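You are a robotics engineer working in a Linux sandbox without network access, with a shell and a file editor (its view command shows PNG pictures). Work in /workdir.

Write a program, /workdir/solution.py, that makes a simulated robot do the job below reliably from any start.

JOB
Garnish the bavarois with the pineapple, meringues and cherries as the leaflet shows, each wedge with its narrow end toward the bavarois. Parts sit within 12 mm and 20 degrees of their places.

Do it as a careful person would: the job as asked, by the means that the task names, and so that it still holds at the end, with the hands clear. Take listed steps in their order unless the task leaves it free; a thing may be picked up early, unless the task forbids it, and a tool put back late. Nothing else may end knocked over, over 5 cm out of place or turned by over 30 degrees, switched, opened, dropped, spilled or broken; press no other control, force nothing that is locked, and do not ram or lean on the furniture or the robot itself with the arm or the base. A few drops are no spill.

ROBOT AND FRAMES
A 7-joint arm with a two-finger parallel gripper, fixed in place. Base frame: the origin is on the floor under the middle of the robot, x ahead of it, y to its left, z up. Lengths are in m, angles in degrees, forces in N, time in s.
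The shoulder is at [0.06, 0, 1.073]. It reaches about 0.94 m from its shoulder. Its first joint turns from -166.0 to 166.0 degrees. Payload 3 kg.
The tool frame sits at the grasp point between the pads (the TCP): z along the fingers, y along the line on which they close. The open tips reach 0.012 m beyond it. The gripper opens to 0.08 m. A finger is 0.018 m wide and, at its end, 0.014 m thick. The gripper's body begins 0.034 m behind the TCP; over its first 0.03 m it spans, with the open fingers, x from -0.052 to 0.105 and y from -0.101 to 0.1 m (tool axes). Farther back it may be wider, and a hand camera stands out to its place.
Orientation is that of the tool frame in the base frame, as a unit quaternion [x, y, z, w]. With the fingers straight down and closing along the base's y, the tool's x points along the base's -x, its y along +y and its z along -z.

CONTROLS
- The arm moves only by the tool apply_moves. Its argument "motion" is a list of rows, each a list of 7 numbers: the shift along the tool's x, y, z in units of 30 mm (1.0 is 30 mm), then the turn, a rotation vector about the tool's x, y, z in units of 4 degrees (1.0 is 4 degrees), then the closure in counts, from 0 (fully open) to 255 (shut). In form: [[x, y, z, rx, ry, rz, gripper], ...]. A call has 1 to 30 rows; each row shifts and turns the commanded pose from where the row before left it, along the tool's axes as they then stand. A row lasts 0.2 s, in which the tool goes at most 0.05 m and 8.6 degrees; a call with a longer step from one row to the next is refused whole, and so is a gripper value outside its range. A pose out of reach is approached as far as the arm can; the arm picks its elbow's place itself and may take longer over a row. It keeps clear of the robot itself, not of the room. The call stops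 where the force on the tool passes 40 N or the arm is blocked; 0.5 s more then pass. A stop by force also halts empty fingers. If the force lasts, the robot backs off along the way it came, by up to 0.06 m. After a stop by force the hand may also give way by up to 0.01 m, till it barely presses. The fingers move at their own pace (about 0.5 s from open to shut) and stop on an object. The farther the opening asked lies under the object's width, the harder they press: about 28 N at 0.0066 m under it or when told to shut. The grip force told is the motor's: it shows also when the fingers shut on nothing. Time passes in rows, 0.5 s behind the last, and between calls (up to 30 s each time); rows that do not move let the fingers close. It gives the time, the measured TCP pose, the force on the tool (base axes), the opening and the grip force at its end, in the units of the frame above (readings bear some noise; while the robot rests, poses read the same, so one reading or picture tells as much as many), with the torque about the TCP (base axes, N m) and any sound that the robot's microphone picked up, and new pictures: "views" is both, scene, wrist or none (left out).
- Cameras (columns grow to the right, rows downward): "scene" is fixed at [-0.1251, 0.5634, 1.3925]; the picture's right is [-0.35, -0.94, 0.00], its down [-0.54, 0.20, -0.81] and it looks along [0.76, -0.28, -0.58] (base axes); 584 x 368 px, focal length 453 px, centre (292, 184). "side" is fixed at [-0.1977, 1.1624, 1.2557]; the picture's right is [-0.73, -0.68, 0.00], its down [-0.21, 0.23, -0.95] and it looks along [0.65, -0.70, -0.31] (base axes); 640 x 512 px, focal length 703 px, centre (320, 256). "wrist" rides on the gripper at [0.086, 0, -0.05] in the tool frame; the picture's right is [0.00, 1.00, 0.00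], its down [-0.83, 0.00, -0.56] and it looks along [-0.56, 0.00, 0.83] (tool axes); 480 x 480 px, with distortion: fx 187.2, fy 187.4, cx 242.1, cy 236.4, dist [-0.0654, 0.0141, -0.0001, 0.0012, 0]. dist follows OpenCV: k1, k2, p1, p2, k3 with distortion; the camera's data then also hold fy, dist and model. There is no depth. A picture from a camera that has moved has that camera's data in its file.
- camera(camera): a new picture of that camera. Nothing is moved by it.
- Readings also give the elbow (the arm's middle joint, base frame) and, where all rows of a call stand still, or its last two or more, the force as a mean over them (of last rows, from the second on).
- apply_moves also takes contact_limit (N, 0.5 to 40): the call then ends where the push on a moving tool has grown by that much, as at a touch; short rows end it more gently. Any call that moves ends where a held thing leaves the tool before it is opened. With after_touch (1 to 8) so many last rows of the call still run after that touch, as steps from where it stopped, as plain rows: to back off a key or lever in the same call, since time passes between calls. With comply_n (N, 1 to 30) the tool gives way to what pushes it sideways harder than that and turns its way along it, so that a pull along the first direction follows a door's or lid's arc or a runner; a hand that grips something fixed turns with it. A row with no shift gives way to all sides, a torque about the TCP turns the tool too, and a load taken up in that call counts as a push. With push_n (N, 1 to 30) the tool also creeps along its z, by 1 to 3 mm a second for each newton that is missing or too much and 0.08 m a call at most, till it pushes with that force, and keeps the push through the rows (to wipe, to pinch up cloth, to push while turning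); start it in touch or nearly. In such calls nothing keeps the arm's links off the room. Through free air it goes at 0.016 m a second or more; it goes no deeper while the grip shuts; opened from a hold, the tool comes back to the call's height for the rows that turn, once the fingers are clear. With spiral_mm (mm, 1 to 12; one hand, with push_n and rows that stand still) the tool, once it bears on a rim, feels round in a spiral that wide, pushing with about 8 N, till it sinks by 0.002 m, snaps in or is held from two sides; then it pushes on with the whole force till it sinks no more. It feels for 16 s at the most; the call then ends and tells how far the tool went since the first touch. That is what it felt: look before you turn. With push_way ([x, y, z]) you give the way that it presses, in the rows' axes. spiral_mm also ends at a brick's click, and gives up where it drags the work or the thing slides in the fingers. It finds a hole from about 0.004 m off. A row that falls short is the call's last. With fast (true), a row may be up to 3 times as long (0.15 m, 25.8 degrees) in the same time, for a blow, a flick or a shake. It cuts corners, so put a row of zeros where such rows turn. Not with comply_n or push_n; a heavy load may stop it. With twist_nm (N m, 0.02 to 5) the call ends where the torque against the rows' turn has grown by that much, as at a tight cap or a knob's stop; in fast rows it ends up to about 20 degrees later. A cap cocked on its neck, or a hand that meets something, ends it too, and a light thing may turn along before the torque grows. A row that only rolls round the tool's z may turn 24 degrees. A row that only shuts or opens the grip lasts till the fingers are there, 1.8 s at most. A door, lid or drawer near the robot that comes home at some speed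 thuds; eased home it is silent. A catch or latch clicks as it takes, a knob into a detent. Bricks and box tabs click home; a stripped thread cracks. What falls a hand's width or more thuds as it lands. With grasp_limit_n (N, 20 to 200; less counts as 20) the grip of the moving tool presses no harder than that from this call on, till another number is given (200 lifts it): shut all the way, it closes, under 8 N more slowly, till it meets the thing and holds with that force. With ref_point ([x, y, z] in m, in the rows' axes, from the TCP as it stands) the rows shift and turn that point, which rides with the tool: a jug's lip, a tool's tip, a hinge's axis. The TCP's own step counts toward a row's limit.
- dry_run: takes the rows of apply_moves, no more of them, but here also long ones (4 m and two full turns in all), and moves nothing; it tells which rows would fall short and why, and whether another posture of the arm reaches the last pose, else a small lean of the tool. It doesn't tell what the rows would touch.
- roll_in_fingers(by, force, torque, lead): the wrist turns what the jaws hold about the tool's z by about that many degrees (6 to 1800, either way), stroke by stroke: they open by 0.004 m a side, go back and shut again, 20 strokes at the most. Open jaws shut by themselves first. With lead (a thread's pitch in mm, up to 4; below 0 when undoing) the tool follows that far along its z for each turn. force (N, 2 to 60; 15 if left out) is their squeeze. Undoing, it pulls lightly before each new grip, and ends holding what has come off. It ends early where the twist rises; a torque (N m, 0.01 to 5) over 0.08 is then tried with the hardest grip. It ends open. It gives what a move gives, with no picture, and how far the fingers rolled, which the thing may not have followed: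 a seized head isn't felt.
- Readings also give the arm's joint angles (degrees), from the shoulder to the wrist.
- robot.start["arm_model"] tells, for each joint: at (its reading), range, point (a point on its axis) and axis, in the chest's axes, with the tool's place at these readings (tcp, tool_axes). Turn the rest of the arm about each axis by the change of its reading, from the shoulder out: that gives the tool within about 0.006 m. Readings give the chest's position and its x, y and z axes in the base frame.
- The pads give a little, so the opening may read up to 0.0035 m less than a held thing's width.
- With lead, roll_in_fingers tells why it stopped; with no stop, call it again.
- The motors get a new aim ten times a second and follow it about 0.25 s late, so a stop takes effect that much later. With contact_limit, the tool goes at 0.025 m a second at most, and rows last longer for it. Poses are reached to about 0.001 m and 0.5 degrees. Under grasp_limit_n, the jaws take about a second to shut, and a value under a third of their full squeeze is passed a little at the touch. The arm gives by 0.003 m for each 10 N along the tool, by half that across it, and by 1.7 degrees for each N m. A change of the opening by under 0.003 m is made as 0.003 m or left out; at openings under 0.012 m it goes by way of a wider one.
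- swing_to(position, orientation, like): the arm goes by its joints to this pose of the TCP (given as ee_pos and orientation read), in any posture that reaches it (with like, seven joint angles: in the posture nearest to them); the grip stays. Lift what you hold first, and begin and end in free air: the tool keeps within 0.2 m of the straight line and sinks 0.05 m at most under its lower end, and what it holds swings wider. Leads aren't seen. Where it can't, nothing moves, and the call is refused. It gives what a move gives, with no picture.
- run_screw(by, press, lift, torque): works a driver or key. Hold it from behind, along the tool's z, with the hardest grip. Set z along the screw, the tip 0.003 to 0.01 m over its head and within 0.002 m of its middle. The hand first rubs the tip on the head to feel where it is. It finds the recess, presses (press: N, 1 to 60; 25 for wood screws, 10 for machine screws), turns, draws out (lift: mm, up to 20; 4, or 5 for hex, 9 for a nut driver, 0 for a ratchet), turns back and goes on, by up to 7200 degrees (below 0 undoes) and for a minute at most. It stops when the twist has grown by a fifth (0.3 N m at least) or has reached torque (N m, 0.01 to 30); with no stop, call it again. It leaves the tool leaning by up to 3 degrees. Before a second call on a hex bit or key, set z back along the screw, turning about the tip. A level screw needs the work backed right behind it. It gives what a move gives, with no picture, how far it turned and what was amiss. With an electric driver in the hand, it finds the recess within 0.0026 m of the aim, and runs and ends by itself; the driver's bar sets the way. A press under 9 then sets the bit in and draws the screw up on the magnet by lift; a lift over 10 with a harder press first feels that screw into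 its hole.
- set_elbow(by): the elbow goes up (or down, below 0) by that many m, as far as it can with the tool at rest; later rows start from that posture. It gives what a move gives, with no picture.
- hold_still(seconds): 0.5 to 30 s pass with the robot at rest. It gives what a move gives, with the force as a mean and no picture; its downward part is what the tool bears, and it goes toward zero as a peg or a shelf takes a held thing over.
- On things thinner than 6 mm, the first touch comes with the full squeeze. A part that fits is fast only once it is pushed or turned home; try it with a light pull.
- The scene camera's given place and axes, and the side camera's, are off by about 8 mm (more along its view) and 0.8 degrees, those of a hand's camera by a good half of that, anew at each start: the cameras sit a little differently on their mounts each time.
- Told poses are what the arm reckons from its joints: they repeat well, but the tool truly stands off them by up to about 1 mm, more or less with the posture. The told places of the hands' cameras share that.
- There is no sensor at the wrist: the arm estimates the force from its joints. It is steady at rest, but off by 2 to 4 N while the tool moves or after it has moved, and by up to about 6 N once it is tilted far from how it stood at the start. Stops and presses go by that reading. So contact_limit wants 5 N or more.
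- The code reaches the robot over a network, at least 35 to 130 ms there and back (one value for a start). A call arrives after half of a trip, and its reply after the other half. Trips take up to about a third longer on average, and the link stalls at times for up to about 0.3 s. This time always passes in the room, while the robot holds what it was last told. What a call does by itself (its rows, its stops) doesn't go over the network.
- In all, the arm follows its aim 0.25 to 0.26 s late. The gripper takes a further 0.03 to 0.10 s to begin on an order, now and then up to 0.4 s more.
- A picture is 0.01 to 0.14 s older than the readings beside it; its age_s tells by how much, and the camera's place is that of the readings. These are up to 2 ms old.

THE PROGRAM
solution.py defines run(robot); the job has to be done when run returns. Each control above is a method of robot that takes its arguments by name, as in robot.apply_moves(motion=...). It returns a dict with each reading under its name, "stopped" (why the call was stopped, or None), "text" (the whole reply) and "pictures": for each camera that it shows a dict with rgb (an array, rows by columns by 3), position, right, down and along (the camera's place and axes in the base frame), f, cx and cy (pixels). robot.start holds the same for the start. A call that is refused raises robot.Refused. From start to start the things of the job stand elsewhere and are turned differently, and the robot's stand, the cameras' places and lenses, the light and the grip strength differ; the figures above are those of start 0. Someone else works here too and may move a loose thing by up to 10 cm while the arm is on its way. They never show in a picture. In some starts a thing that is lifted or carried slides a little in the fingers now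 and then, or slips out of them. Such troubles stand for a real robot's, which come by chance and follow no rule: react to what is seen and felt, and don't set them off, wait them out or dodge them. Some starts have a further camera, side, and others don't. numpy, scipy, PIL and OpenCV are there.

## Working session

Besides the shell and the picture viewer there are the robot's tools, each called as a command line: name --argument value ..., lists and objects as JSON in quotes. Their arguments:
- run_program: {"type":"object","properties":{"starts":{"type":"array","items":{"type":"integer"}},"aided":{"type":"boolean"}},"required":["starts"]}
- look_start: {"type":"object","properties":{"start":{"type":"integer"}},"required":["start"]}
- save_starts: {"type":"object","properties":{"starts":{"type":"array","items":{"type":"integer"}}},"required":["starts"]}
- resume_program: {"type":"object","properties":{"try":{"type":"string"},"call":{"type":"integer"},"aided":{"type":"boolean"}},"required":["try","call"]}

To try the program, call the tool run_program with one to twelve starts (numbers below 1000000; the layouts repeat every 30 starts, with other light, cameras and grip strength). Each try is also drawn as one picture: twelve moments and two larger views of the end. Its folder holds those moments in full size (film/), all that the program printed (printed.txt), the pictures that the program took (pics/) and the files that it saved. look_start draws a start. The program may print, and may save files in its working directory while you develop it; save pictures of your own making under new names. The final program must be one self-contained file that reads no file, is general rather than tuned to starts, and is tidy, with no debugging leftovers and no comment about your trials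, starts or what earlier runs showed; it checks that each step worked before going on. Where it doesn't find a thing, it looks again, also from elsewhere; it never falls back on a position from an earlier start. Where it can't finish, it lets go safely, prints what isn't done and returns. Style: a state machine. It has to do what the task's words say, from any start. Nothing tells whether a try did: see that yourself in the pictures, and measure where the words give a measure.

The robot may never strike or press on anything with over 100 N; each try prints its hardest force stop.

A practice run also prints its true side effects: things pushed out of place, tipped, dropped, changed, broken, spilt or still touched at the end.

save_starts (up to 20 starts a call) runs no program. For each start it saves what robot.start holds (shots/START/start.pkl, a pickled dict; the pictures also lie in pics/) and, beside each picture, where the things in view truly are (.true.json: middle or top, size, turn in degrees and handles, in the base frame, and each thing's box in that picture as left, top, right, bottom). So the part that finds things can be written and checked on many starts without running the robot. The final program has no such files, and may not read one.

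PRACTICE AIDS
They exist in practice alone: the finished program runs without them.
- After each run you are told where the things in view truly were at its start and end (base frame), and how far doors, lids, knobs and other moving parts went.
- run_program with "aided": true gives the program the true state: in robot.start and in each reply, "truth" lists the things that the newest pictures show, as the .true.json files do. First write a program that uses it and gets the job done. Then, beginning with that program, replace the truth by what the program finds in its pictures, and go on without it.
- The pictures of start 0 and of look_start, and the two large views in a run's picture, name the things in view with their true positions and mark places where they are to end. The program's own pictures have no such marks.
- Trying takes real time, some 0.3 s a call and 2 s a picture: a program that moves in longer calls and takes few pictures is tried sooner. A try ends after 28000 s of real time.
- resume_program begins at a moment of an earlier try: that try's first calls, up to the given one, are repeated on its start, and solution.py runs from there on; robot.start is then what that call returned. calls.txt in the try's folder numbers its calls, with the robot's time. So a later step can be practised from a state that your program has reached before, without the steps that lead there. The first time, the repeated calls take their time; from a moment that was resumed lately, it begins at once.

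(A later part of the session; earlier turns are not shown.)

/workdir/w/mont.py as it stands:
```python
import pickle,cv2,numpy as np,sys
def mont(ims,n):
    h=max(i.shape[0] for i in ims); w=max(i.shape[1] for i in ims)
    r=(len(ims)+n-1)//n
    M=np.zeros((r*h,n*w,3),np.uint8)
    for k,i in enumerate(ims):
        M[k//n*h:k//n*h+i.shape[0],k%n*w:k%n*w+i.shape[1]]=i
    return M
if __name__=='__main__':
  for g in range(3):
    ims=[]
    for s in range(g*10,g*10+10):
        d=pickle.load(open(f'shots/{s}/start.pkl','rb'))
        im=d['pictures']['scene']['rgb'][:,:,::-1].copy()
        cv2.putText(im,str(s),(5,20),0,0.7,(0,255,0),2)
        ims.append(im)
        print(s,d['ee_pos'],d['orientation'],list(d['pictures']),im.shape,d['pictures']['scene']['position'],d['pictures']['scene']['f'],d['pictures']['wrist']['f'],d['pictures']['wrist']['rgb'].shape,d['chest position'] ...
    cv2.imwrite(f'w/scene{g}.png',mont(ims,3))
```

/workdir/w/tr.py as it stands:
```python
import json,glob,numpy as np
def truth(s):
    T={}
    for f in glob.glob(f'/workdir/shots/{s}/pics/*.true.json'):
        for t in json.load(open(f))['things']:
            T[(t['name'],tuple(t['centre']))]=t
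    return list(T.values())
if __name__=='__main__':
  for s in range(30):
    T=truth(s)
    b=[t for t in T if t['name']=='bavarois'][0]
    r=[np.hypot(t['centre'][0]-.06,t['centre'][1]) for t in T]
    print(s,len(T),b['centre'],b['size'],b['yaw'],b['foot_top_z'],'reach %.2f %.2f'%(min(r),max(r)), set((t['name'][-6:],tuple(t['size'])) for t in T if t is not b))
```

```bash
cd /workdir; cat > w/tr2.py <<'E'
import sys; sys.path.insert(0,'w')
from tr import *
import collections
for s in range(30):
    T=truth(s)
    r=[np.hypot(t['centre'][0]-.06,t['centre'][1]) for t in T]
    print(s,'reach %.2f %.2f'%(min(r),max(r)),[(t['name'],t['centre'],t['size'],t['yaw']) for t in T if t['name'] not in('meringue','cocktail cherry','pineapple wedge','pineapple ring')], len(T))
E
python3 w/tr2.py
```

```text
0 reach 0.50 0.86 [('bavarois', [0.624, 0.249, 0.779], [0.264, 0.264, 0.078], -45.0)] 14
1 reach 0.47 0.85 [('bavarois', [0.315, 0.568, 0.779], [0.264, 0.264, 0.078], 0.0), ('baking tray', [-0.012, 0.545, 0.746], [0.2, 0.25, 0.012], -8.0)] 15
2 reach 0.42 0.74 [] 13
3 reach 0.41 0.84 [('bavarois', [0.365, 0.468, 0.779], [0.264, 0.264, 0.078], 0.0), ('baking tray', [0.669, 0.455, 0.746], [0.2, 0.25, 0.012], 15.0), ('baking tray', [0.107, 0.485, 0.746], [0.2, 0.25, 0.012], -4.0)] 16
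4 reach 0.44 0.86 [] 13
5 reach 0.43 0.83 [('bavarois', [0.315, 0.518, 0.779], [0.264, 0.264, 0.078], 0.0), ('baking tray', [0.043, 0.501, 0.746], [0.2, 0.25, 0.012], 6.0)] 15
6 reach 0.47 0.85 [('bavarois', [0.618, -0.265, 0.779], [0.264, 0.264, 0.078], -90.0)] 14
7 reach 0.49 0.84 [('bavarois', [0.265, 0.568, 0.779], [0.264, 0.264, 0.078], 0.0)] 14
8 reach 0.39 0.76 [('bavarois', [0.554, 0.179, 0.779], [0.264, 0.264, 0.078], -45.0), ('baking tray', [0.73, -0.002, 0.746], [0.2, 0.25, 0.012], -46.0)] 15
9 reach 0.50 0.84 [] 13
10 reach 0.48 0.84 [('bavarois', [0.315, 0.568, 0.779], [0.264, 0.264, 0.078], 0.0), ('baking tray', [0.574, 0.547, 0.746], [0.2, 0.25, 0.012], 3.0)] 15
11 reach 0.48 0.78 [('bavarois', [0.554, 0.25, 0.779], [0.264, 0.264, 0.078], -45.0), ('baking tray', [0.749, 0.059, 0.746], [0.2, 0.25, 0.012], -41.0)] 15
12 reach 0.43 0.86 [] 13
13 reach 0.37 0.78 [('bavarois', [0.315, 0.468, 0.779], [0.264, 0.264, 0.078], 0.0), ('baking tray', [0.576, 0.448, 0.746], [0.2, 0.25, 0.012], -6.0)] 15
14 reach 0.40 0.87 [('bavarois', [0.415, 0.468, 0.779], [0.264, 0.264, 0.078], 0.0), ('baking tray', [0.149, 0.465, 0.746], [0.2, 0.25, 0.012], -9.0)] 15
15 reach 0.55 0.87 [('bavarois', [0.624, 0.32, 0.779], [0.264, 0.264, 0.078], -45.0), ('baking tray', [0.425, 0.526, 0.746], [0.2, 0.25, 0.012], -57.0)] 15
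16 reach 0.56 0.87 [('bavarois', [0.624, 0.32, 0.779], [0.264, 0.264, 0.078], -45.0), ('baking tray', [0.402, 0.539, 0.746], [0.2, 0.25, 0.012], -40.0)] 15
17 reach 0.44 0.84 [] 13
18 reach 0.45 0.83 [] 13
19 reach 0.47 0.81 [('bavarois', [0.315, 0.518, 0.779], [0.264, 0.264, 0.078], 0.0), ('baking tray', [0.0, 0.541, 0.746], [0.2, 0.25, 0.012], 1.0)] 15
20 reach 0.52 0.89 [('bavarois', [0.365, 0.568, 0.779], [0.264, 0.264, 0.078], 0.0)] 14
21 reach 0.48 0.87 [('bavarois', [0.315, 0.568, 0.779], [0.264, 0.264, 0.078], 0.0), ('baking tray', [-0.037, 0.559, 0.746], [0.2, 0.25, 0.012], -19.0), ('baking tray', [0.598, 0.561, 0.746], [0.2, 0.25, 0.012], 8.0)] 16
22 reach 0.50 0.84 [('bavarois', [0.315, 0.568, 0.779], [0.264, 0.264, 0.078], 0.0), ('baking tray', [0.563, 0.556, 0.746], [0.2, 0.25, 0.012], 0.0)] 15
23 reach 0.44 0.82 [('bavarois', [0.589, 0.214, 0.779], [0.264, 0.264, 0.078], -45.0)] 14
24 reach 0.47 0.83 [('baking tray', [0.383, 0.434, 0.746], [0.2, 0.25, 0.012], -36.0), ('bavarois', [0.589, 0.214, 0.779], [0.264, 0.264, 0.078], -45.0)] 15
25 reach 0.32 0.77 [('bavarois', [0.468, -0.265, 0.779], [0.264, 0.264, 0.078], -90.0), ('baking tray', [0.458, 0.01, 0.746], [0.2, 0.25, 0.012], -78.0), ('leaflet', [0.758, -0.155, 0.873], [0.42, 0.193, 0.265], -100.0)] 16
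26 reach 0.43 0.85 [('bavarois', [0.315, 0.518, 0.779], [0.264, 0.264, 0.078], 0.0), ('baking tray', [0.624, 0.512, 0.746], [0.2, 0.25, 0.012], 10.0)] 15
27 reach 0.49 0.85 [('baking tray', [0.025, 0.566, 0.746], [0.2, 0.25, 0.012], 15.0), ('bavarois', [0.315, 0.568, 0.779], [0.264, 0.264, 0.078], 0.0)] 15
28 reach 0.34 0.78 [] 13
29 reach 0.45 0.83 [('baking tray', [0.373, 0.417, 0.746], [0.2, 0.25, 0.012], -35.0)] 14
```

```bash
cd /workdir; cat > w/z.py <<'E'
import pickle,cv2,numpy as np,sys
sys.path.insert(0,'w')
from mont import mont
ims=[]
for s in range(30):
    d=pickle.load(open(f'shots/{s}/start.pkl','rb'))
    im=d['pictures']['side']['rgb'][:,:,::-1].copy()
    im=cv2.resize(im,None,fx=0.5,fy=0.5,interpolation=cv2.INTER_AREA)
    cv2.putText(im,str(s),(5,20),0,0.7,(0,255,0),2)
    ims.append(im)
cv2.imwrite('w/side.png',mont(ims,6))
E
python3 w/z.py
```

```text
(no output)
```

View /workdir/w/side.png

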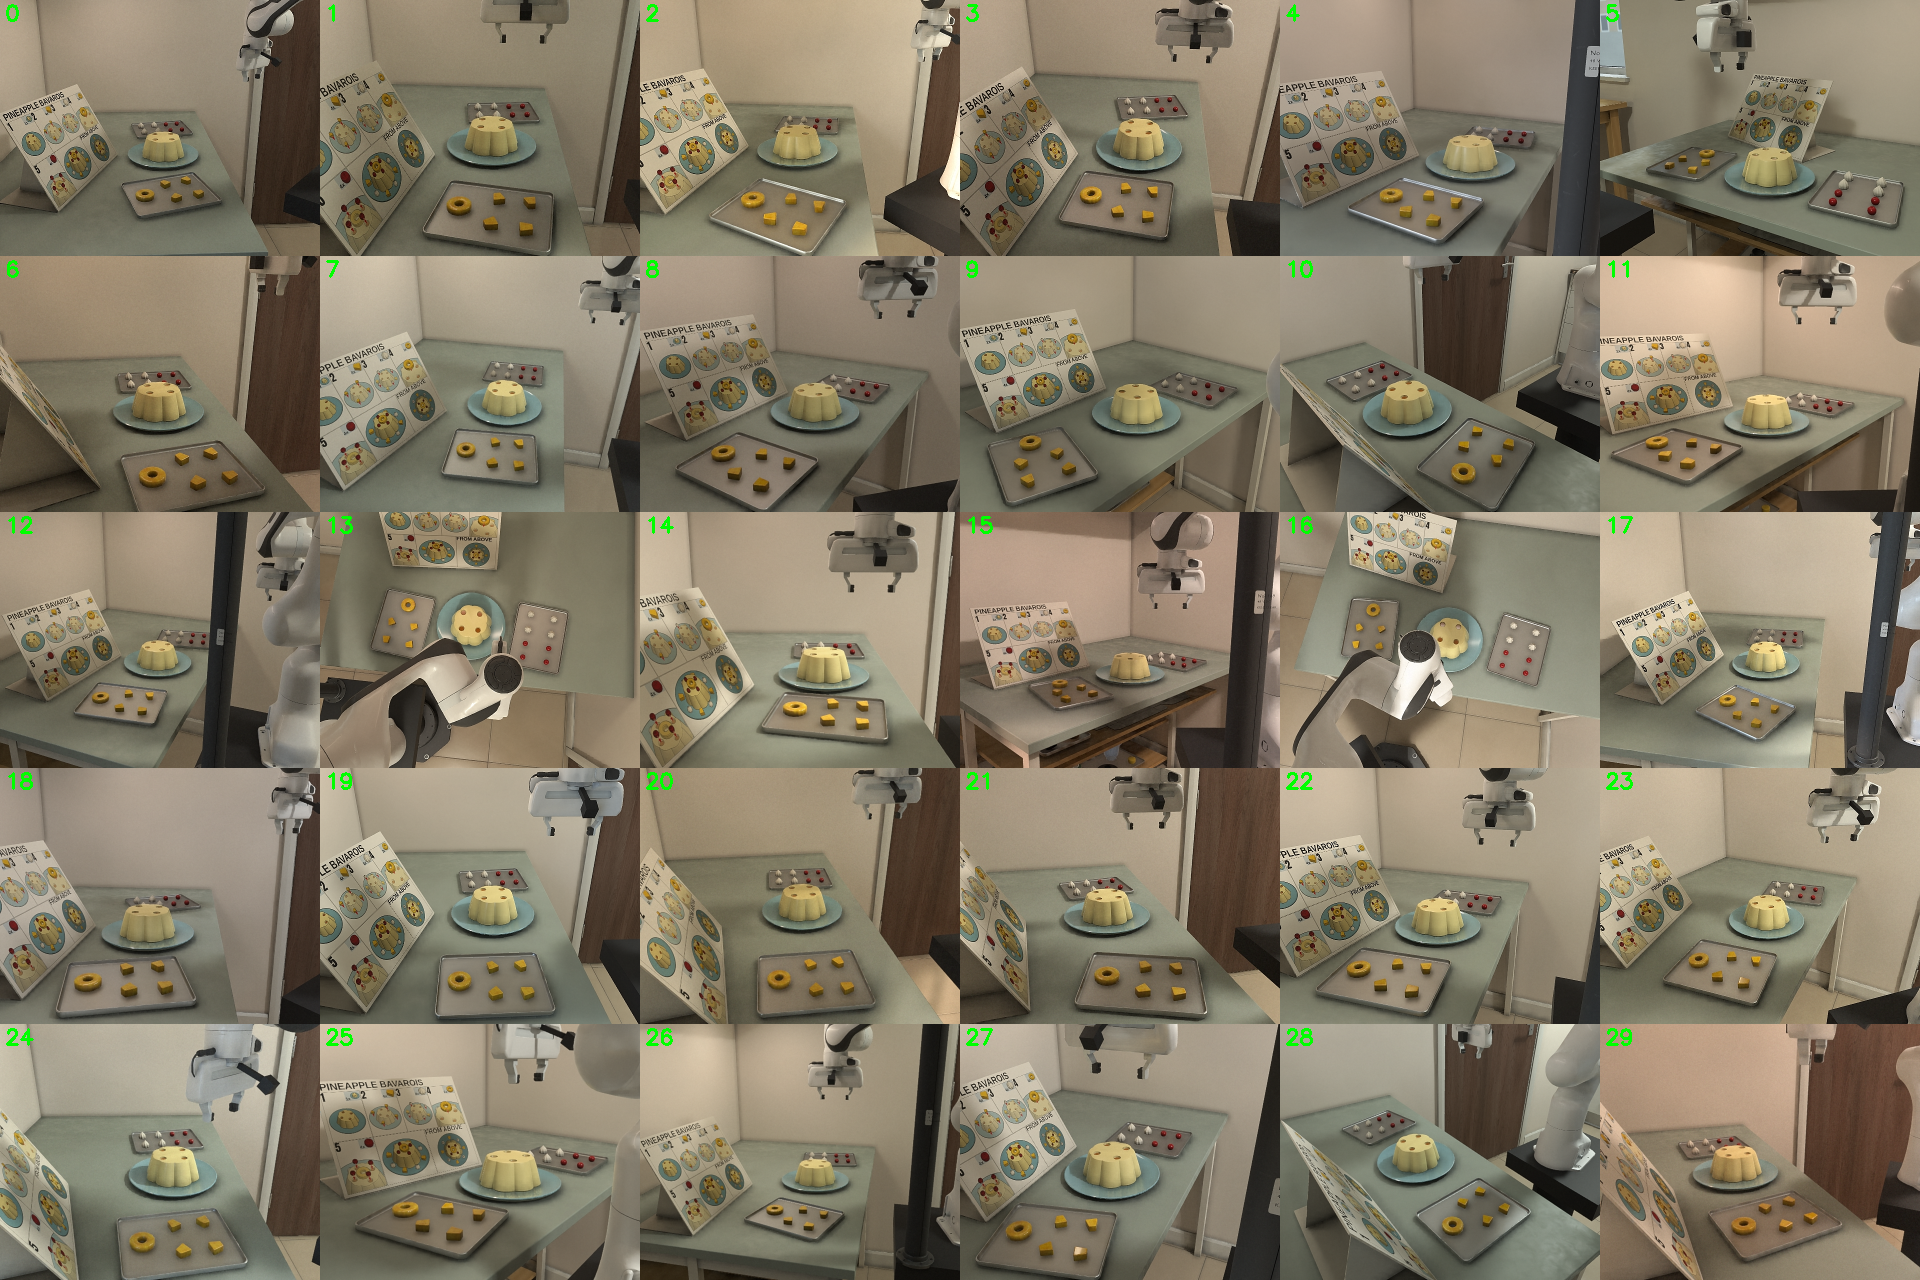

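```bash
cd /workdir; cat > w/z.py <<'E'
import pickle,cv2,numpy as np,sys
sys.path.insert(0,'w')
from mont import mont
ims=[]
for s,c,b in [(25,'side',(0,90,340,360)),(8,'scene',(0,0,300,160))]:
    d=pickle.load(open(f'shots/{s}/start.pkl','rb'))
    im=d['pictures'][c]['rgb'][b[1]:b[3],b[0]:b[2],::-1].copy()
    im=cv2.resize(im,None,fx=4,fy=4,interpolation=cv2.INTER_CUBIC)
    ims.append(im)
M=np.zeros((1080+640,1360,3),np.uint8); M[:1080]=ims[0]; M[1080:,:1200]=ims[1]
cv2.imwrite('w/a.png',M)
E
python3 w/z.py
```

```text
(no output)
```

View /workdir/w/a.png

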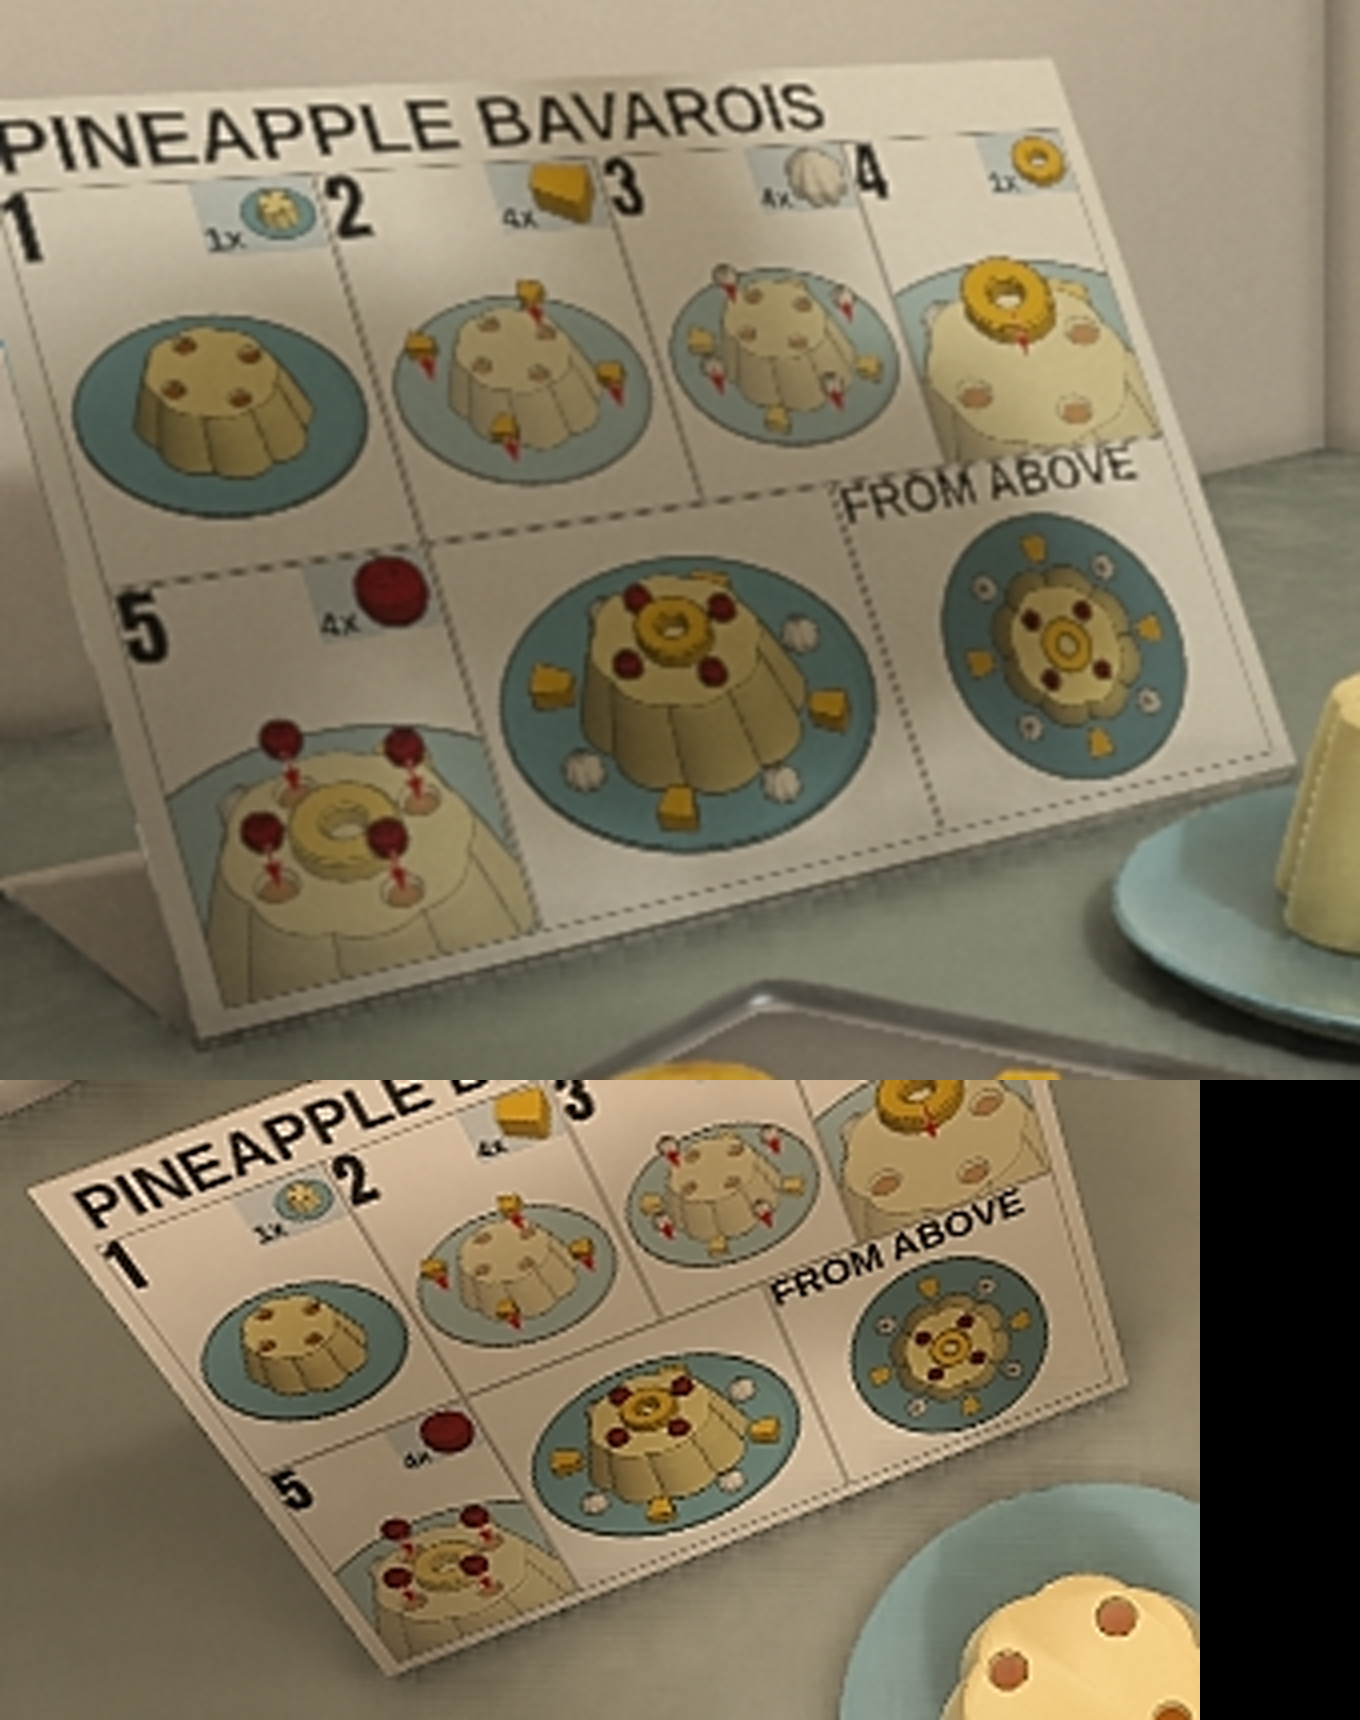

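look_start --start 25

```text
clock: 0.0
ee_pos: [0.3647, -0.1702, 1.0251]
orientation: [0.0, 1.0, 0.0, 0.0]
ft_force: [0.0, 0.0, 0.0]
torque: [0.0, 0.0, 0.0]
opening: 0.08
grasp_force: 0.1
joint angles: [-25.7, -32.8, -3.5, 157.5, -2.4, 55.2, -27.2]
elbow: [-0.034, 0.04, 1.383]
chest position: [0.0001, 0.0002, 1.073]
chest axes: [[1.0, 0.0, 0.0], [0.0, 1.0, 0.0], [0.0, 0.0, 1.0]]
pictures: runs/003_start25/pics/000_scene.png, runs/003_start25/pics/000_wrist.png, runs/003_start25/pics/000_side.png
```

View /workdir/runs/003_start25/pics/000_scene.png

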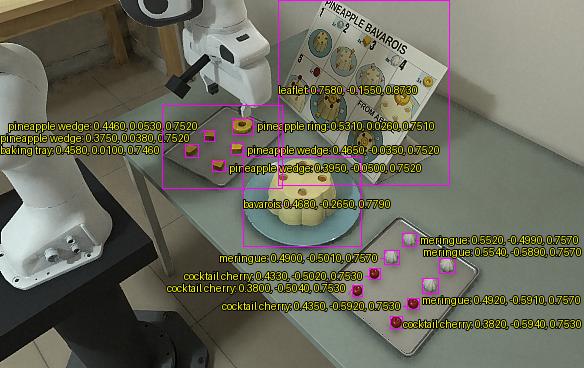

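```bash
cd /workdir; cat > w/z.py <<'E'
import pickle,cv2,numpy as np,sys
sys.path.insert(0,'w')
from mont import mont
ims=[]
for s in [1,3,5,8,11,22,25,26,27,7,13,23]:
    d=pickle.load(open(f'shots/{s}/start.pkl','rb'))
    im=d['pictures']['wrist']['rgb'][:,:,::-1].copy()
    cv2.putText(im,str(s),(5,20),0,0.7,(0,255,0),2)
    ims.append(im)
cv2.imwrite('w/a.png',mont(ims,4))
E
python3 w/z.py
```

```text
(no output)
```

View /workdir/w/a.png

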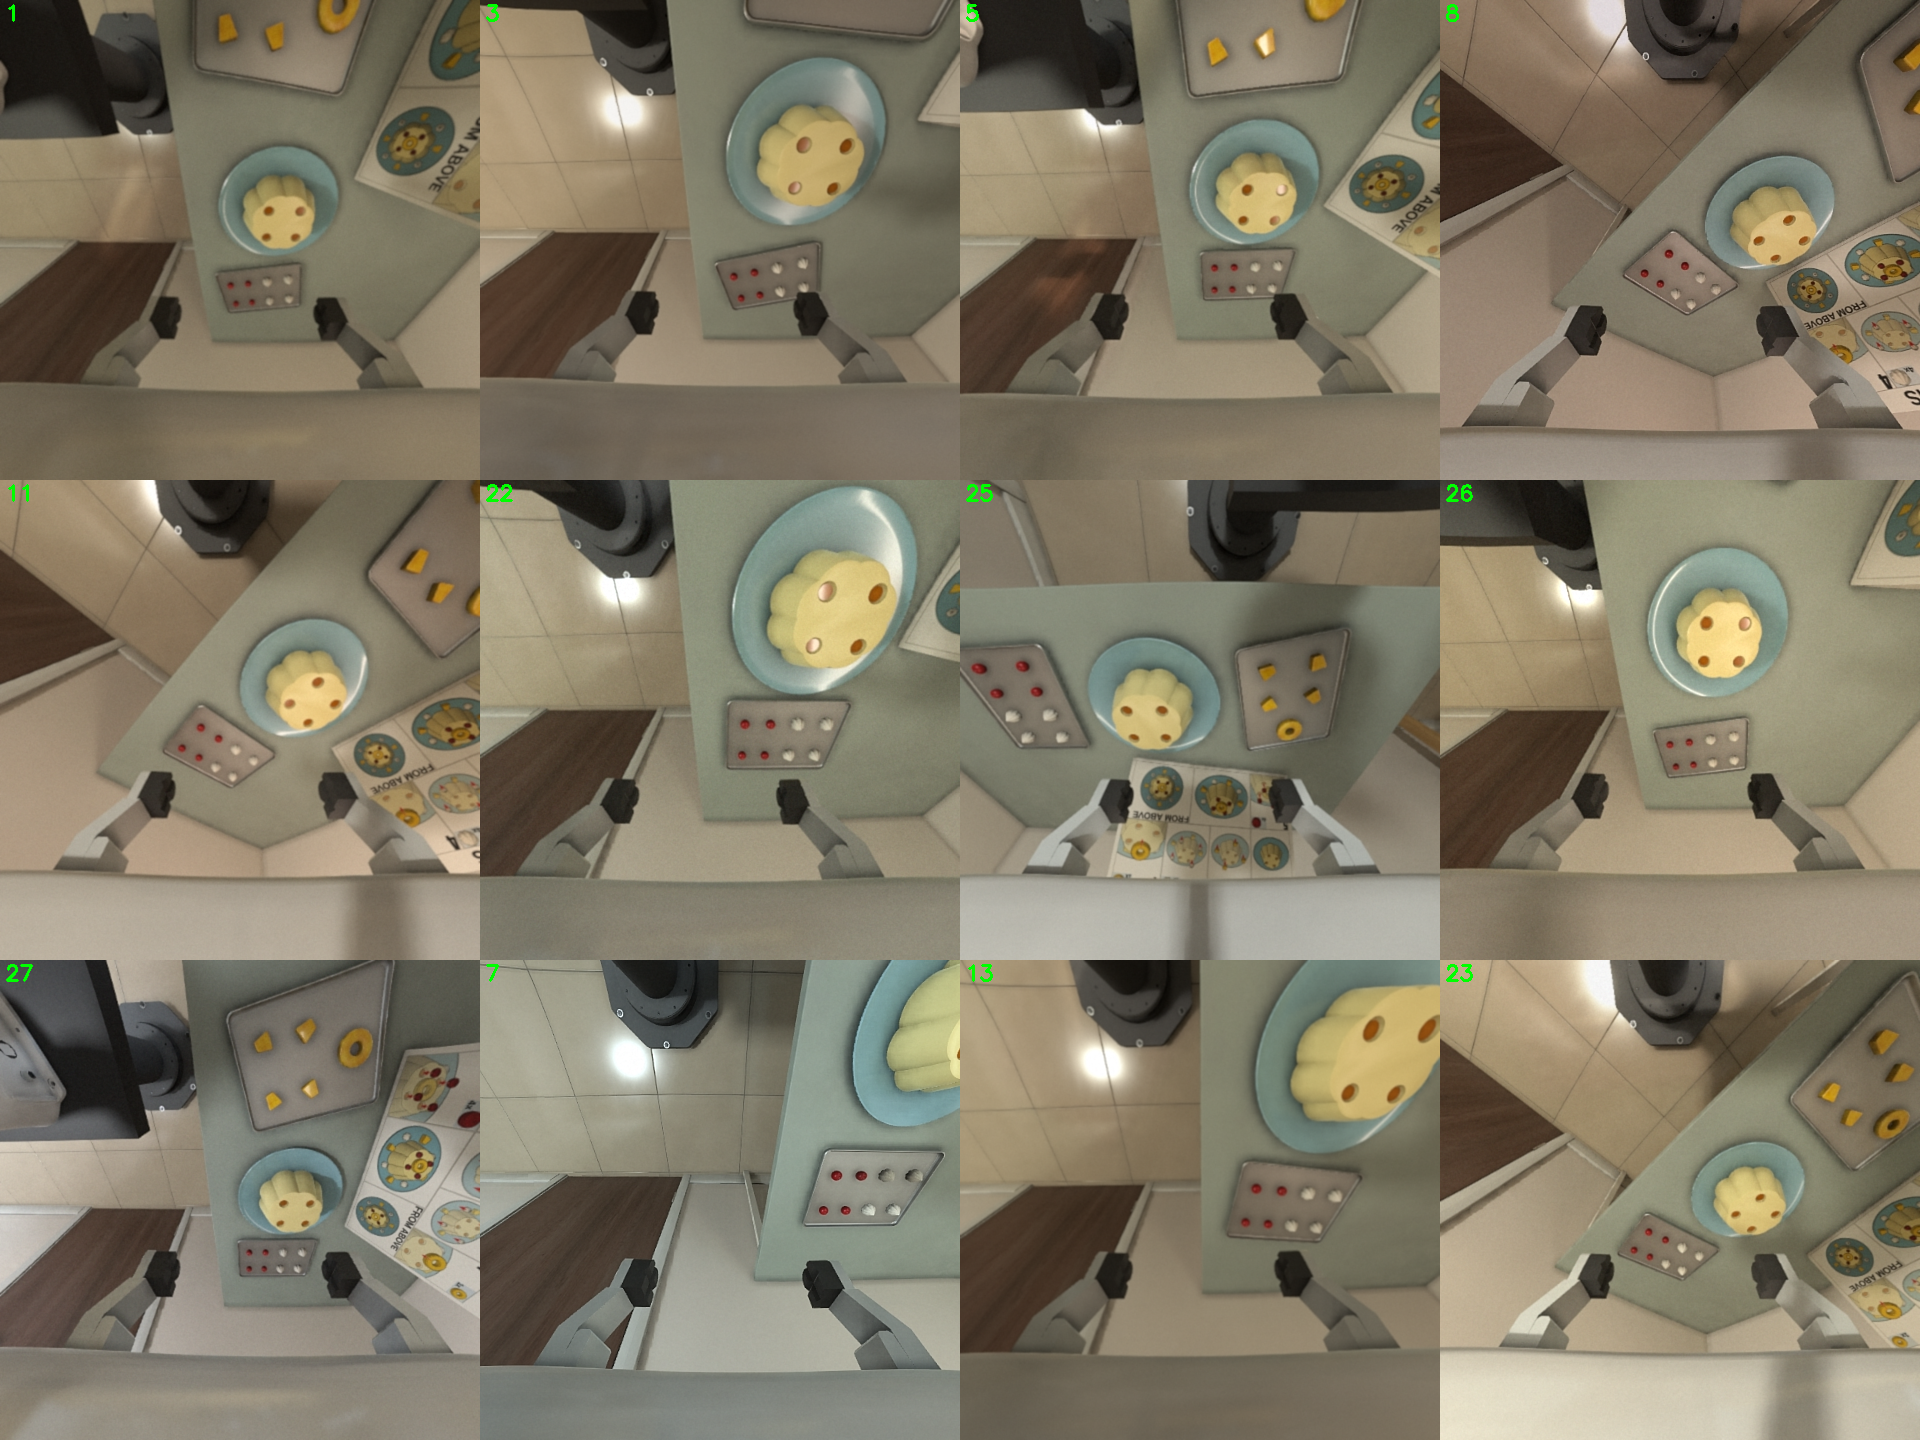

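```bash
cd /workdir; cat > w/lib.py <<'E'
import numpy as np, pickle
from scipy.spatial.transform import Rotation as Rot
def tool_R(yaw, tilt=0.0):
    # tool x points to yaw (deg); tilt>0 leans the hand toward +x
    a=np.radians(yaw)
    x=np.array([np.cos(a),np.sin(a),0]); z=np.array([0,0,-1.]); y=np.cross(z,x)
    return np.column_stack([x,y,z])@Rot.from_euler('y',-tilt,degrees=True).as_matrix()
class Arm:
    def __init__(s,robot):
        s.r=robot; s.last=robot.start; s.grip=0; s.log=[]
    @property
    def p(s): return np.array(s.last['ee_pos'])
    @property
    def R(s): return Rot.from_quat(s.last['orientation']).as_matrix()
    def rows(s,p,R,step=0.04,turn=7.5):
        p0,R0=s.p,s.R
        rv=Rot.from_matrix(R0.T@R).as_rotvec()
        n=int(max(1,np.ceil(np.linalg.norm(p-p0)/step),np.ceil(np.degrees(np.linalg.norm(rv))/turn)))
        rows=[];Rk=R0
        for k in range(n):
            d=Rk.T@((p-p0)/n)
            rows.append([*map(float,d/0.03),*map(float,np.degrees(rv/n)/4),s.grip])
            Rk=Rk@Rot.from_rotvec(rv/n).as_matrix()
        return rows
    def go(s,p,R,views=None,step=0.04,still=0,**kw):
        p=np.array(p,float)
        rows=s.rows(p,R,step)+[[0,0,0,0,0,0,s.grip]]*still
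        while rows:
            part,rows=rows[:30],rows[30:]
            if views and not rows: kw['views']=views
            s.last=s.r.apply_moves(motion=part,**kw)
        e=Rot.from_matrix(s.R.T@R).magnitude()
        print('go',np.round(p,4),'err',np.round((s.p-p)*1000,1),round(np.degrees(e),2),'q',s.last['joint angles'],'F',s.last['ft_force'],'open',s.last['opening'],s.last['grasp_force'],'stop',s.last['stopped'],'t',s.last['clock'])
        s.log.append(s.last)
        return s.last
    def cam(s,c):
        r=s.r.camera(camera=c); s.log.append(r); return r
    def save(s,name='log.pkl'):
        pickle.dump([s.r.start]+s.log,open(name,'wb'))
E
cat w/lib.py > solution.py; cat >> solution.py <<'E'
def run(robot):
    a=Arm(robot)
    c=np.array([0.086,0,-0.05])
    def cam_at(pos,yaw,tilt,views='wrist'):
        R=tool_R(yaw,tilt); return a.go(np.array(pos)-R@c,R,views,still=2)
    n=np.array([-0.87,0.154,0.47])
    r=cam_at([0.468,-0.265,1.05],180,0); print(r['text']); print(r.keys())
    P=np.array([0.670,-0.276,0.80])
    cam_at(P+0.22*n+[0,0,0.03],170,20)
    cam_at(P+0.16*n+[0,0,0.01],170,26)
    cam_at(P+0.13*n+[0,0,0.01],170,26)
    P2=P+np.array([0.174,0.985,0])*0.15
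    cam_at(P2+0.135*n+[0,0,0.01],170,26)
    P3=P2+np.array([0.46,-0.08,0.88])*0.12
    cam_at(P3+0.15*n+[0,0,0.0],170,26)
    cam_at([0.40,-0.265,1.0],180,0)
    cam_at([0.468,-0.265,0.98],180,-34)
    r=a.cam('side'); print(r.keys())
    cam_at([0.43,0.0,0.98],180,0)
    cam_at([0.42,0.0,0.88],180,0)
    cam_at([0.42,0.0,0.98],180,0)
    cam_at([0.42,-0.3,0.98],180,0)
    cam_at([0.42,-0.54,0.98],180,0)
    cam_at([0.42,-0.54,0.88],180,0)
    a.go([0.3,0.2,1.0],tool_R(180))
    a.go([0.45,0.25,0.92],tool_R(200),'both'); a.cam('side')
    a.go([0.45,0.25,0.92],tool_R(280),'both'); a.cam('side')
    print(robot.dry_run(motion=[[10,0,0,0,0,0,0],[0,0,0,0,0,40,0],[0,20,0,0,0,0,0]]))
    a.save()
E
```

```text
(no output)
```

run_program --starts '[25]' --aided true

```text
start 25: the program ran to its end; ended at 36 s after 21 calls; force stops 0; side effects: none; picture: runs/004_start25/film.png
truly, at the start (base frame, m): pineapple ring middle [0.531, 0.026, 0.751], turned -78.0 degrees; pineapple wedge middle [0.395, -0.05, 0.752], turned -58.0 degrees; meringue middle [0.554, -0.589, 0.757], turned -88.0 degrees; cocktail cherry middle [0.435, -0.592, 0.753], turned -88.0 degrees; pineapple wedge middle [0.375, 0.038, 0.752], turned 22.0 degrees; meringue middle [0.552, -0.499, 0.757], turned -88.0 degrees; cocktail cherry middle [0.433, -0.502, 0.753], turned -88.0 degrees; pineapple wedge middle [0.465, -0.035, 0.752], turned 127.0 degrees; meringue middle [0.492, -0.591, 0.757], turned -88.0 degrees; cocktail cherry middle [0.382, -0.594, 0.753], turned -88.0 degrees; pineapple wedge middle [0.446, 0.053, 0.752], turned -138.0 degrees; meringue middle [0.49, -0.501, 0.757], turned -88.0 degrees; cocktail cherry middle [0.38, -0.504, 0.753], turned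 -88.0 degrees; bavarois middle [0.468, -0.265, 0.779], turned -90.0 degrees; baking tray middle [0.458, 0.01, 0.746], turned -78.0 degrees; leaflet middle [0.758, -0.155, 0.873], turned -100.0 degrees
truly, at the end (base frame, m): pineapple ring middle [0.531, 0.026, 0.751], turned -78.0 degrees; pineapple wedge middle [0.395, -0.05, 0.752], turned -58.0 degrees; meringue middle [0.554, -0.589, 0.757], turned -88.0 degrees; cocktail cherry middle [0.435, -0.592, 0.753], turned -88.0 degrees; pineapple wedge middle [0.375, 0.038, 0.752], turned 22.0 degrees; meringue middle [0.552, -0.499, 0.757], turned -88.0 degrees; cocktail cherry middle [0.433, -0.502, 0.753], turned -88.0 degrees; pineapple wedge middle [0.465, -0.035, 0.752], turned 127.0 degrees; meringue middle [0.492, -0.591, 0.757], turned -88.0 degrees; cocktail cherry middle [0.382, -0.594, 0.753], turned -88.0 degrees; pineapple wedge middle [0.446, 0.053, 0.752], turned -138.0 degrees; meringue middle [0.556, -0.543, 0.757], turned -80.0 degrees; cocktail cherry middle [0.38, -0.504, 0.753], turned -88.0 degrees; baking tray middle [0.458, 0.01, 0.746], turned -78.0 degrees
45 0.25 0.92] err [0.4 0.4 0. ] 0.46 q [22.5, -0.1, 10.2, 144.2, 0.3, 35.4, -67.5] F [-0.9, 0.3, 1.7] open 0.08 0.0 stop None t 35.4
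{'stopped': None, 'text': 'would fall short: row 3 (row 3: the arm is stretched; short by 0.197 m and 0.0 degrees; no clear posture reaches the last pose from here)', 'would fall short': 'row 3 (row 3: the arm is stretched; short by 0.197 m and 0.0 degrees; no clear posture reaches the last pose from here)', 'truth': [{'name': 'pineapple ring', 'centre': [0.531, 0.026, 0.751], 'size': [0.054, 0.051, 0.015], 'yaw': -78.0, 'tilt': 0, 'foot_top_z': [0.744, 0.759]}, {'name': 'pineapple wedge', 'centre': [0.395, -0.05, 0.752], 'size': [0.026, 0.027, 0.016], 'yaw': -58.0, 'tilt': 0, 'foot_top_z': [0.744, 0.76]}, {'name': 'meringue', 'centre': [0.554, -0.589, 0.757], 'size': [0.028, 0.027, 0.027], 'yaw': -88.0, 'tilt': 0, 'foot_top_z': [0.744, 0.771]}, {'name': 'cocktail cherry', 'centre': [0.435, -0.592, 0.753], 'size': [0.02, 0.02, 0.018], 'yaw': -88.0, 'tilt': 0, 'foot_top_z': [0.744, 0.761]}, {'name': 'pineapple wedge', 'centre': [0.375, 0.038, 0.752], 'size': [0.026, 0.027, 0.016], 'yaw': 22.0, 'tilt': 0, 'foot_top_z': [0.744, 0.76]}, {'name': 'meringue', 'centre': [0.552, -0.499, 0.757], 'size': [0.028, 0.027, 0.027], 'yaw': -88.0, 'tilt': 0, 'foot_top_z': [0.744, 0.771]}, {'name': 'cocktail cherry', 'centre': [0.433, -0.502, 0.753], 'size': [0.02, 0.02, 0.018], 'yaw': -88.0, 'tilt': 0, 'foot_top_z': [0.744, 0.761]}, {'name': 'pineapple wedge', 'centre': [0.465, -0.035, 0.752], 'size': [0.026, 0.027, 0.016], 'yaw': 127.0, 'tilt': 0, 'foot_top_z': [0.744, 0.76]}, {'name': 'meringue', 'centre': [0.492, -0.591, 0.757], 'size': [0.028, 0.027, 0.027], 'yaw': -88.0, 'tilt': 0, 'foot_top_z': [0.744, 0.771]}, {'name': 'cocktail cherry', 'centre': [0.382, -0.594, 0.753], 'size': [0.02, 0.02, 0.018], 'yaw': -88.0, 'tilt': 0, 'foot_top_z': [0.744, 0.761]}, {'name': 'pineapple wedge',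 'centre': [0.446, 0.053, 0.752], 'size': [0.026, 0.027, 0.016], 'yaw': -138.0, 'tilt': 0, 'foot_top_z': [0.744, 0.76]}, {'name': 'meringue', 'centre': [0.556, -0.543, 0.757], 'size': [0.028, 0.027, 0.027], 'yaw': -80.0, 'tilt': 0, 'foot_top_z': [0.744, 0.771]}, {'name': 'cocktail cherry', 'centre': [0.38, -0.504, 0.753], 'size': [0.02, 0.02, 0.018], 'yaw': -88.0, 'tilt': 0, 'foot_top_z': [0.744, 0.761]}, {'name': 'baking tray', 'centre': [0.458, 0.01, 0.746], 'size': [0.2, 0.25, 0.012], 'yaw': -78.0, 'tilt': 0, 'foot_top_z': [0.74, 0.752]}], 'pictures': {}}
```

```bash
cd /workdir/runs/004_start25; ls . pics | head -80; cut -c1-260 printed.txt | head -50
```

```text
.:
calls.txt
film
film.png
log.pkl
pics
printed.txt
solution.py

pics:
000_scene.json
000_scene.png
000_side.json
000_side.png
000_wrist.json
000_wrist.png
001_wrist.json
001_wrist.png
002_wrist.json
002_wrist.png
003_wrist.json
003_wrist.png
005_wrist.json
005_wrist.png
006_wrist.json
006_wrist.png
007_wrist.json
007_wrist.png
008_wrist.json
008_wrist.png
010_wrist.json
010_wrist.png
011_side.json
011_side.png
012_wrist.json
012_wrist.png
013_wrist.json
013_wrist.png
015_wrist.json
015_wrist.png
016_wrist.json
016_wrist.png
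017_wrist.json
017_wrist.png
019_wrist.json
019_wrist.png
022_scene.json
022_scene.png
022_wrist.json
022_wrist.png
023_side.json
023_side.png
024_scene.json
024_scene.png
024_wrist.json
024_wrist.png
025_side.json
025_side.png
go [ 0.554 -0.265  1.   ] err [ 0.4 -0.2 -0.1] 0.11 q [-23.7, 6.8, -4.6, 121.1, 0.7, 52.1, -28.6] F [-0.6, 0.0, 0.9] open 0.08 0.1 stop None t 2.2
clock: 2.2
ee_pos: [0.5544, -0.2652, 0.9999]
orientation: [0.001, 1.0, 0.0, 0.0]
ft_force: [-0.6, 0.0, 0.9]
mean force: [-0.49, -0.51, 0.92]
torque: [-0.09, 0.02, 0.13]
opening: 0.08
grasp_force: 0.1
joint angles: [-23.7, 6.8, -4.6, 121.1, 0.7, 52.1, -28.6]
elbow: [0.1661, -0.0541, 1.3771]
joints allow a turn about the tool's z of: [150.0, -180.0]
chest position: [0.0001, 0.0002, 1.073]
chest axes: [[1.0, 0.0, 0.0], [0.0, 1.0, 0.0], [0.0, 0.0, 1.0]]
dict_keys(['stopped', 'text', 'clock', 'ee_pos', 'orientation', 'ft_force', 'mean force', 'torque', 'opening', 'grasp_force', 'joint angles', 'elbow', "joints allow a turn about the tool's z of", 'chest position', 'chest axes', 'truth', 'pictures'])
go [ 0.575  -0.2591  0.9158] err [-0.4  0.   0.2] 0.23 q [-26.2, 12.8, 0.6, 134.2, 21.4, 14.4, -35.4] F [-0.7, -0.6, -0.2] open 0.08 0.1 stop None t 3.8
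go [ 0.6285 -0.2686  0.878 ] err [-0.  -0.6 -0.1] 0.27 q [-30.6, 24.7, 7.8, 125.3, 28.6, 6.0, -42.1] F [-1.2, 0.3, 1.3] open 0.08 0.0 stop None t 5.2
go [ 0.6546 -0.2732  0.8639] err [-0.   1.   0.3] 0.31 q [-28.4, 29.4, 6.3, 120.1, 27.2, 5.8, -40.2] F [-1.3, -0.5, 0.4] open 0.08 0.2 stop None t 6.4
go [ 0.6764 -0.1247  0.8662] err [ 0.2 -0.2  0.3] 0.19 q [-3.9, 26.5, -4.3, 126.0, 24.7, 1.9, -21.8] F [-0.6, -0.4, -0.4] open 0.08 0.0 stop None t 8.2
go [ 0.7185 -0.132   0.9689] err [-0.7 -0.2 -0.1] 0.25 q [4.6, 20.0, -15.5, 118.0, 16.1, 17.5, -13.1] F [-1.4, -0.5, 0.5] open 0.08 0.0 stop None t 9.8
go [ 0.486 -0.265  0.95 ] err [ 0.6 -0.1 -1.4] 0.53 q [-7.5, 2.5, -24.3, 135.8, 1.7, 41.6, -32.9] F [-0.4, 0.7, 1.3] open 0.08 0.1 stop None t 12.2
go [ 0.5113 -0.265   0.8905] err [ 0.1  0.8 -0.7] 0.39 q [-5.4, 29.0, -22.1, 107.2, -4.8, 76.1, -25.7] F [-1.0, 0.6, 0.4] open 0.08 0.0 stop None t 14.2
dict_keys(['stopped', 'text', 'taken', 'truth', 'pictures'])
go [ 0.516 -0.     0.93 ] err [ 0.5 -1.1  0.7] 0.34 q [10.0, -2.3, -10.2, 144.7, -0.5, 37.7, 0.4] F [0.2, -0.8, 0.8] open 0.08 0.0 stop None t 16.7
go [ 0.506 -0.     0.83 ] err [ 0.  -0.4 -1. ] 0.43 q [9.5, 11.8, -8.6, 147.5, 4.4, 20.9, -3.4] F [-1.1, 0.1, 1.3] open 0.08 0.0 stop None t 18.3
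go [ 0.506 -0.     0.93 ] err [-0.1  0.3  0.7] 0.38 q [9.9, -4.1, -10.0, 146.9, -1.0, 37.0, 1.0] F [-0.8, -0.4, 0.6] open 0.08 0.0 stop None t 19.9
go [ 0.506 -0.3    0.93 ] err [ 0.8 -0.2 -0.4] 0.41 q [-9.0, 10.8, -25.0, 128.8, 7.1, 41.7, -39.3] F [-0.6, 0.6, 1.1] open 0.08 0.0 stop None t 22.5
go [ 0.506 -0.54   0.93 ] err [-1.2 -0.1  1. ] 0.36 q [-29.0, 37.8, -26.7, 89.2, 18.8, 57.4, -61.0] F [0.0, -0.2, 1.0] open 0.08 0.1 stop None t 24.7
go [ 0.506 -0.54   0.83 ] err [0.  0.3 0.3] 0.53 q [-31.7, 46.7, -22.7, 89.3, 22.3, 48.7, -62.5] F [-0.1, -0.5, 0.6] open 0.08 0.1 stop None t 26.3
go [0.3 0.2 1. ] err [-2.9 -0.3 -1.1] 0.28 q [28.2, -39.7, 13.1, 165.6, 10.0, 53.8, 32.3] F [0.3, -1.4, -0.3] open 0.08 0.0 stop None t 30.9
go [0.45 0.25 0.92] err [ 0.2 -0.5 -1.2] 0.6 q [23.0, 0.3, 9.6, 143.7, 0.4, 36.5, 12.1] F [-0.6, -1.2, 1.3] open 0.08 0.0 stop None t 32.5
go [0.45 0.25 0.92] err [0.4 0.4 0. ] 0.46 q [22.5, -0.1, 10.2, 144.2, 0.3, 35.4, -67.5] F [-0.9, 0.3, 1.7] open 0.08 0.0 stop None t 35.4
{'stopped': None, 'text': 'would fall short: row 3 (row 3: the arm is stretched; short by 0.197 m and 0.0 degrees; no clear posture reaches the last pose from here)', 'would fall short': 'row 3 (row 3: the arm is stretched; short by 0.197 m and 0.0 degrees; no
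```

```bash
cd /workdir; cat > w/m.py <<'E'
import cv2,sys,glob
sys.path.insert(0,'/workdir/w')
from mont import mont
# usage: m.py out ncols scale files...
out,n,sc=sys.argv[1],int(sys.argv[2]),float(sys.argv[3])
ims=[]
for f in sys.argv[4:]:
    im=cv2.imread(f); im=cv2.resize(im,None,fx=sc,fy=sc,interpolation=cv2.INTER_CUBIC if sc>1 else cv2.INTER_AREA)
    cv2.putText(im,f.split('/')[-1][:-4],(5,15),0,0.5,(0,255,0),1); ims.append(im)
cv2.imwrite(out,mont(ims,n))
E
P=runs/004_start25/pics; python3 w/m.py w/a.png 4 1 $P/00[1235678]_wrist.png $P/01[023579]_wrist.png | head; python3 w/m.py w/b.png 2 1.4 $P/011_side.png $P/023_side.png $P/025_side.png $P/024_scene.png
```

```text
(no output)
```

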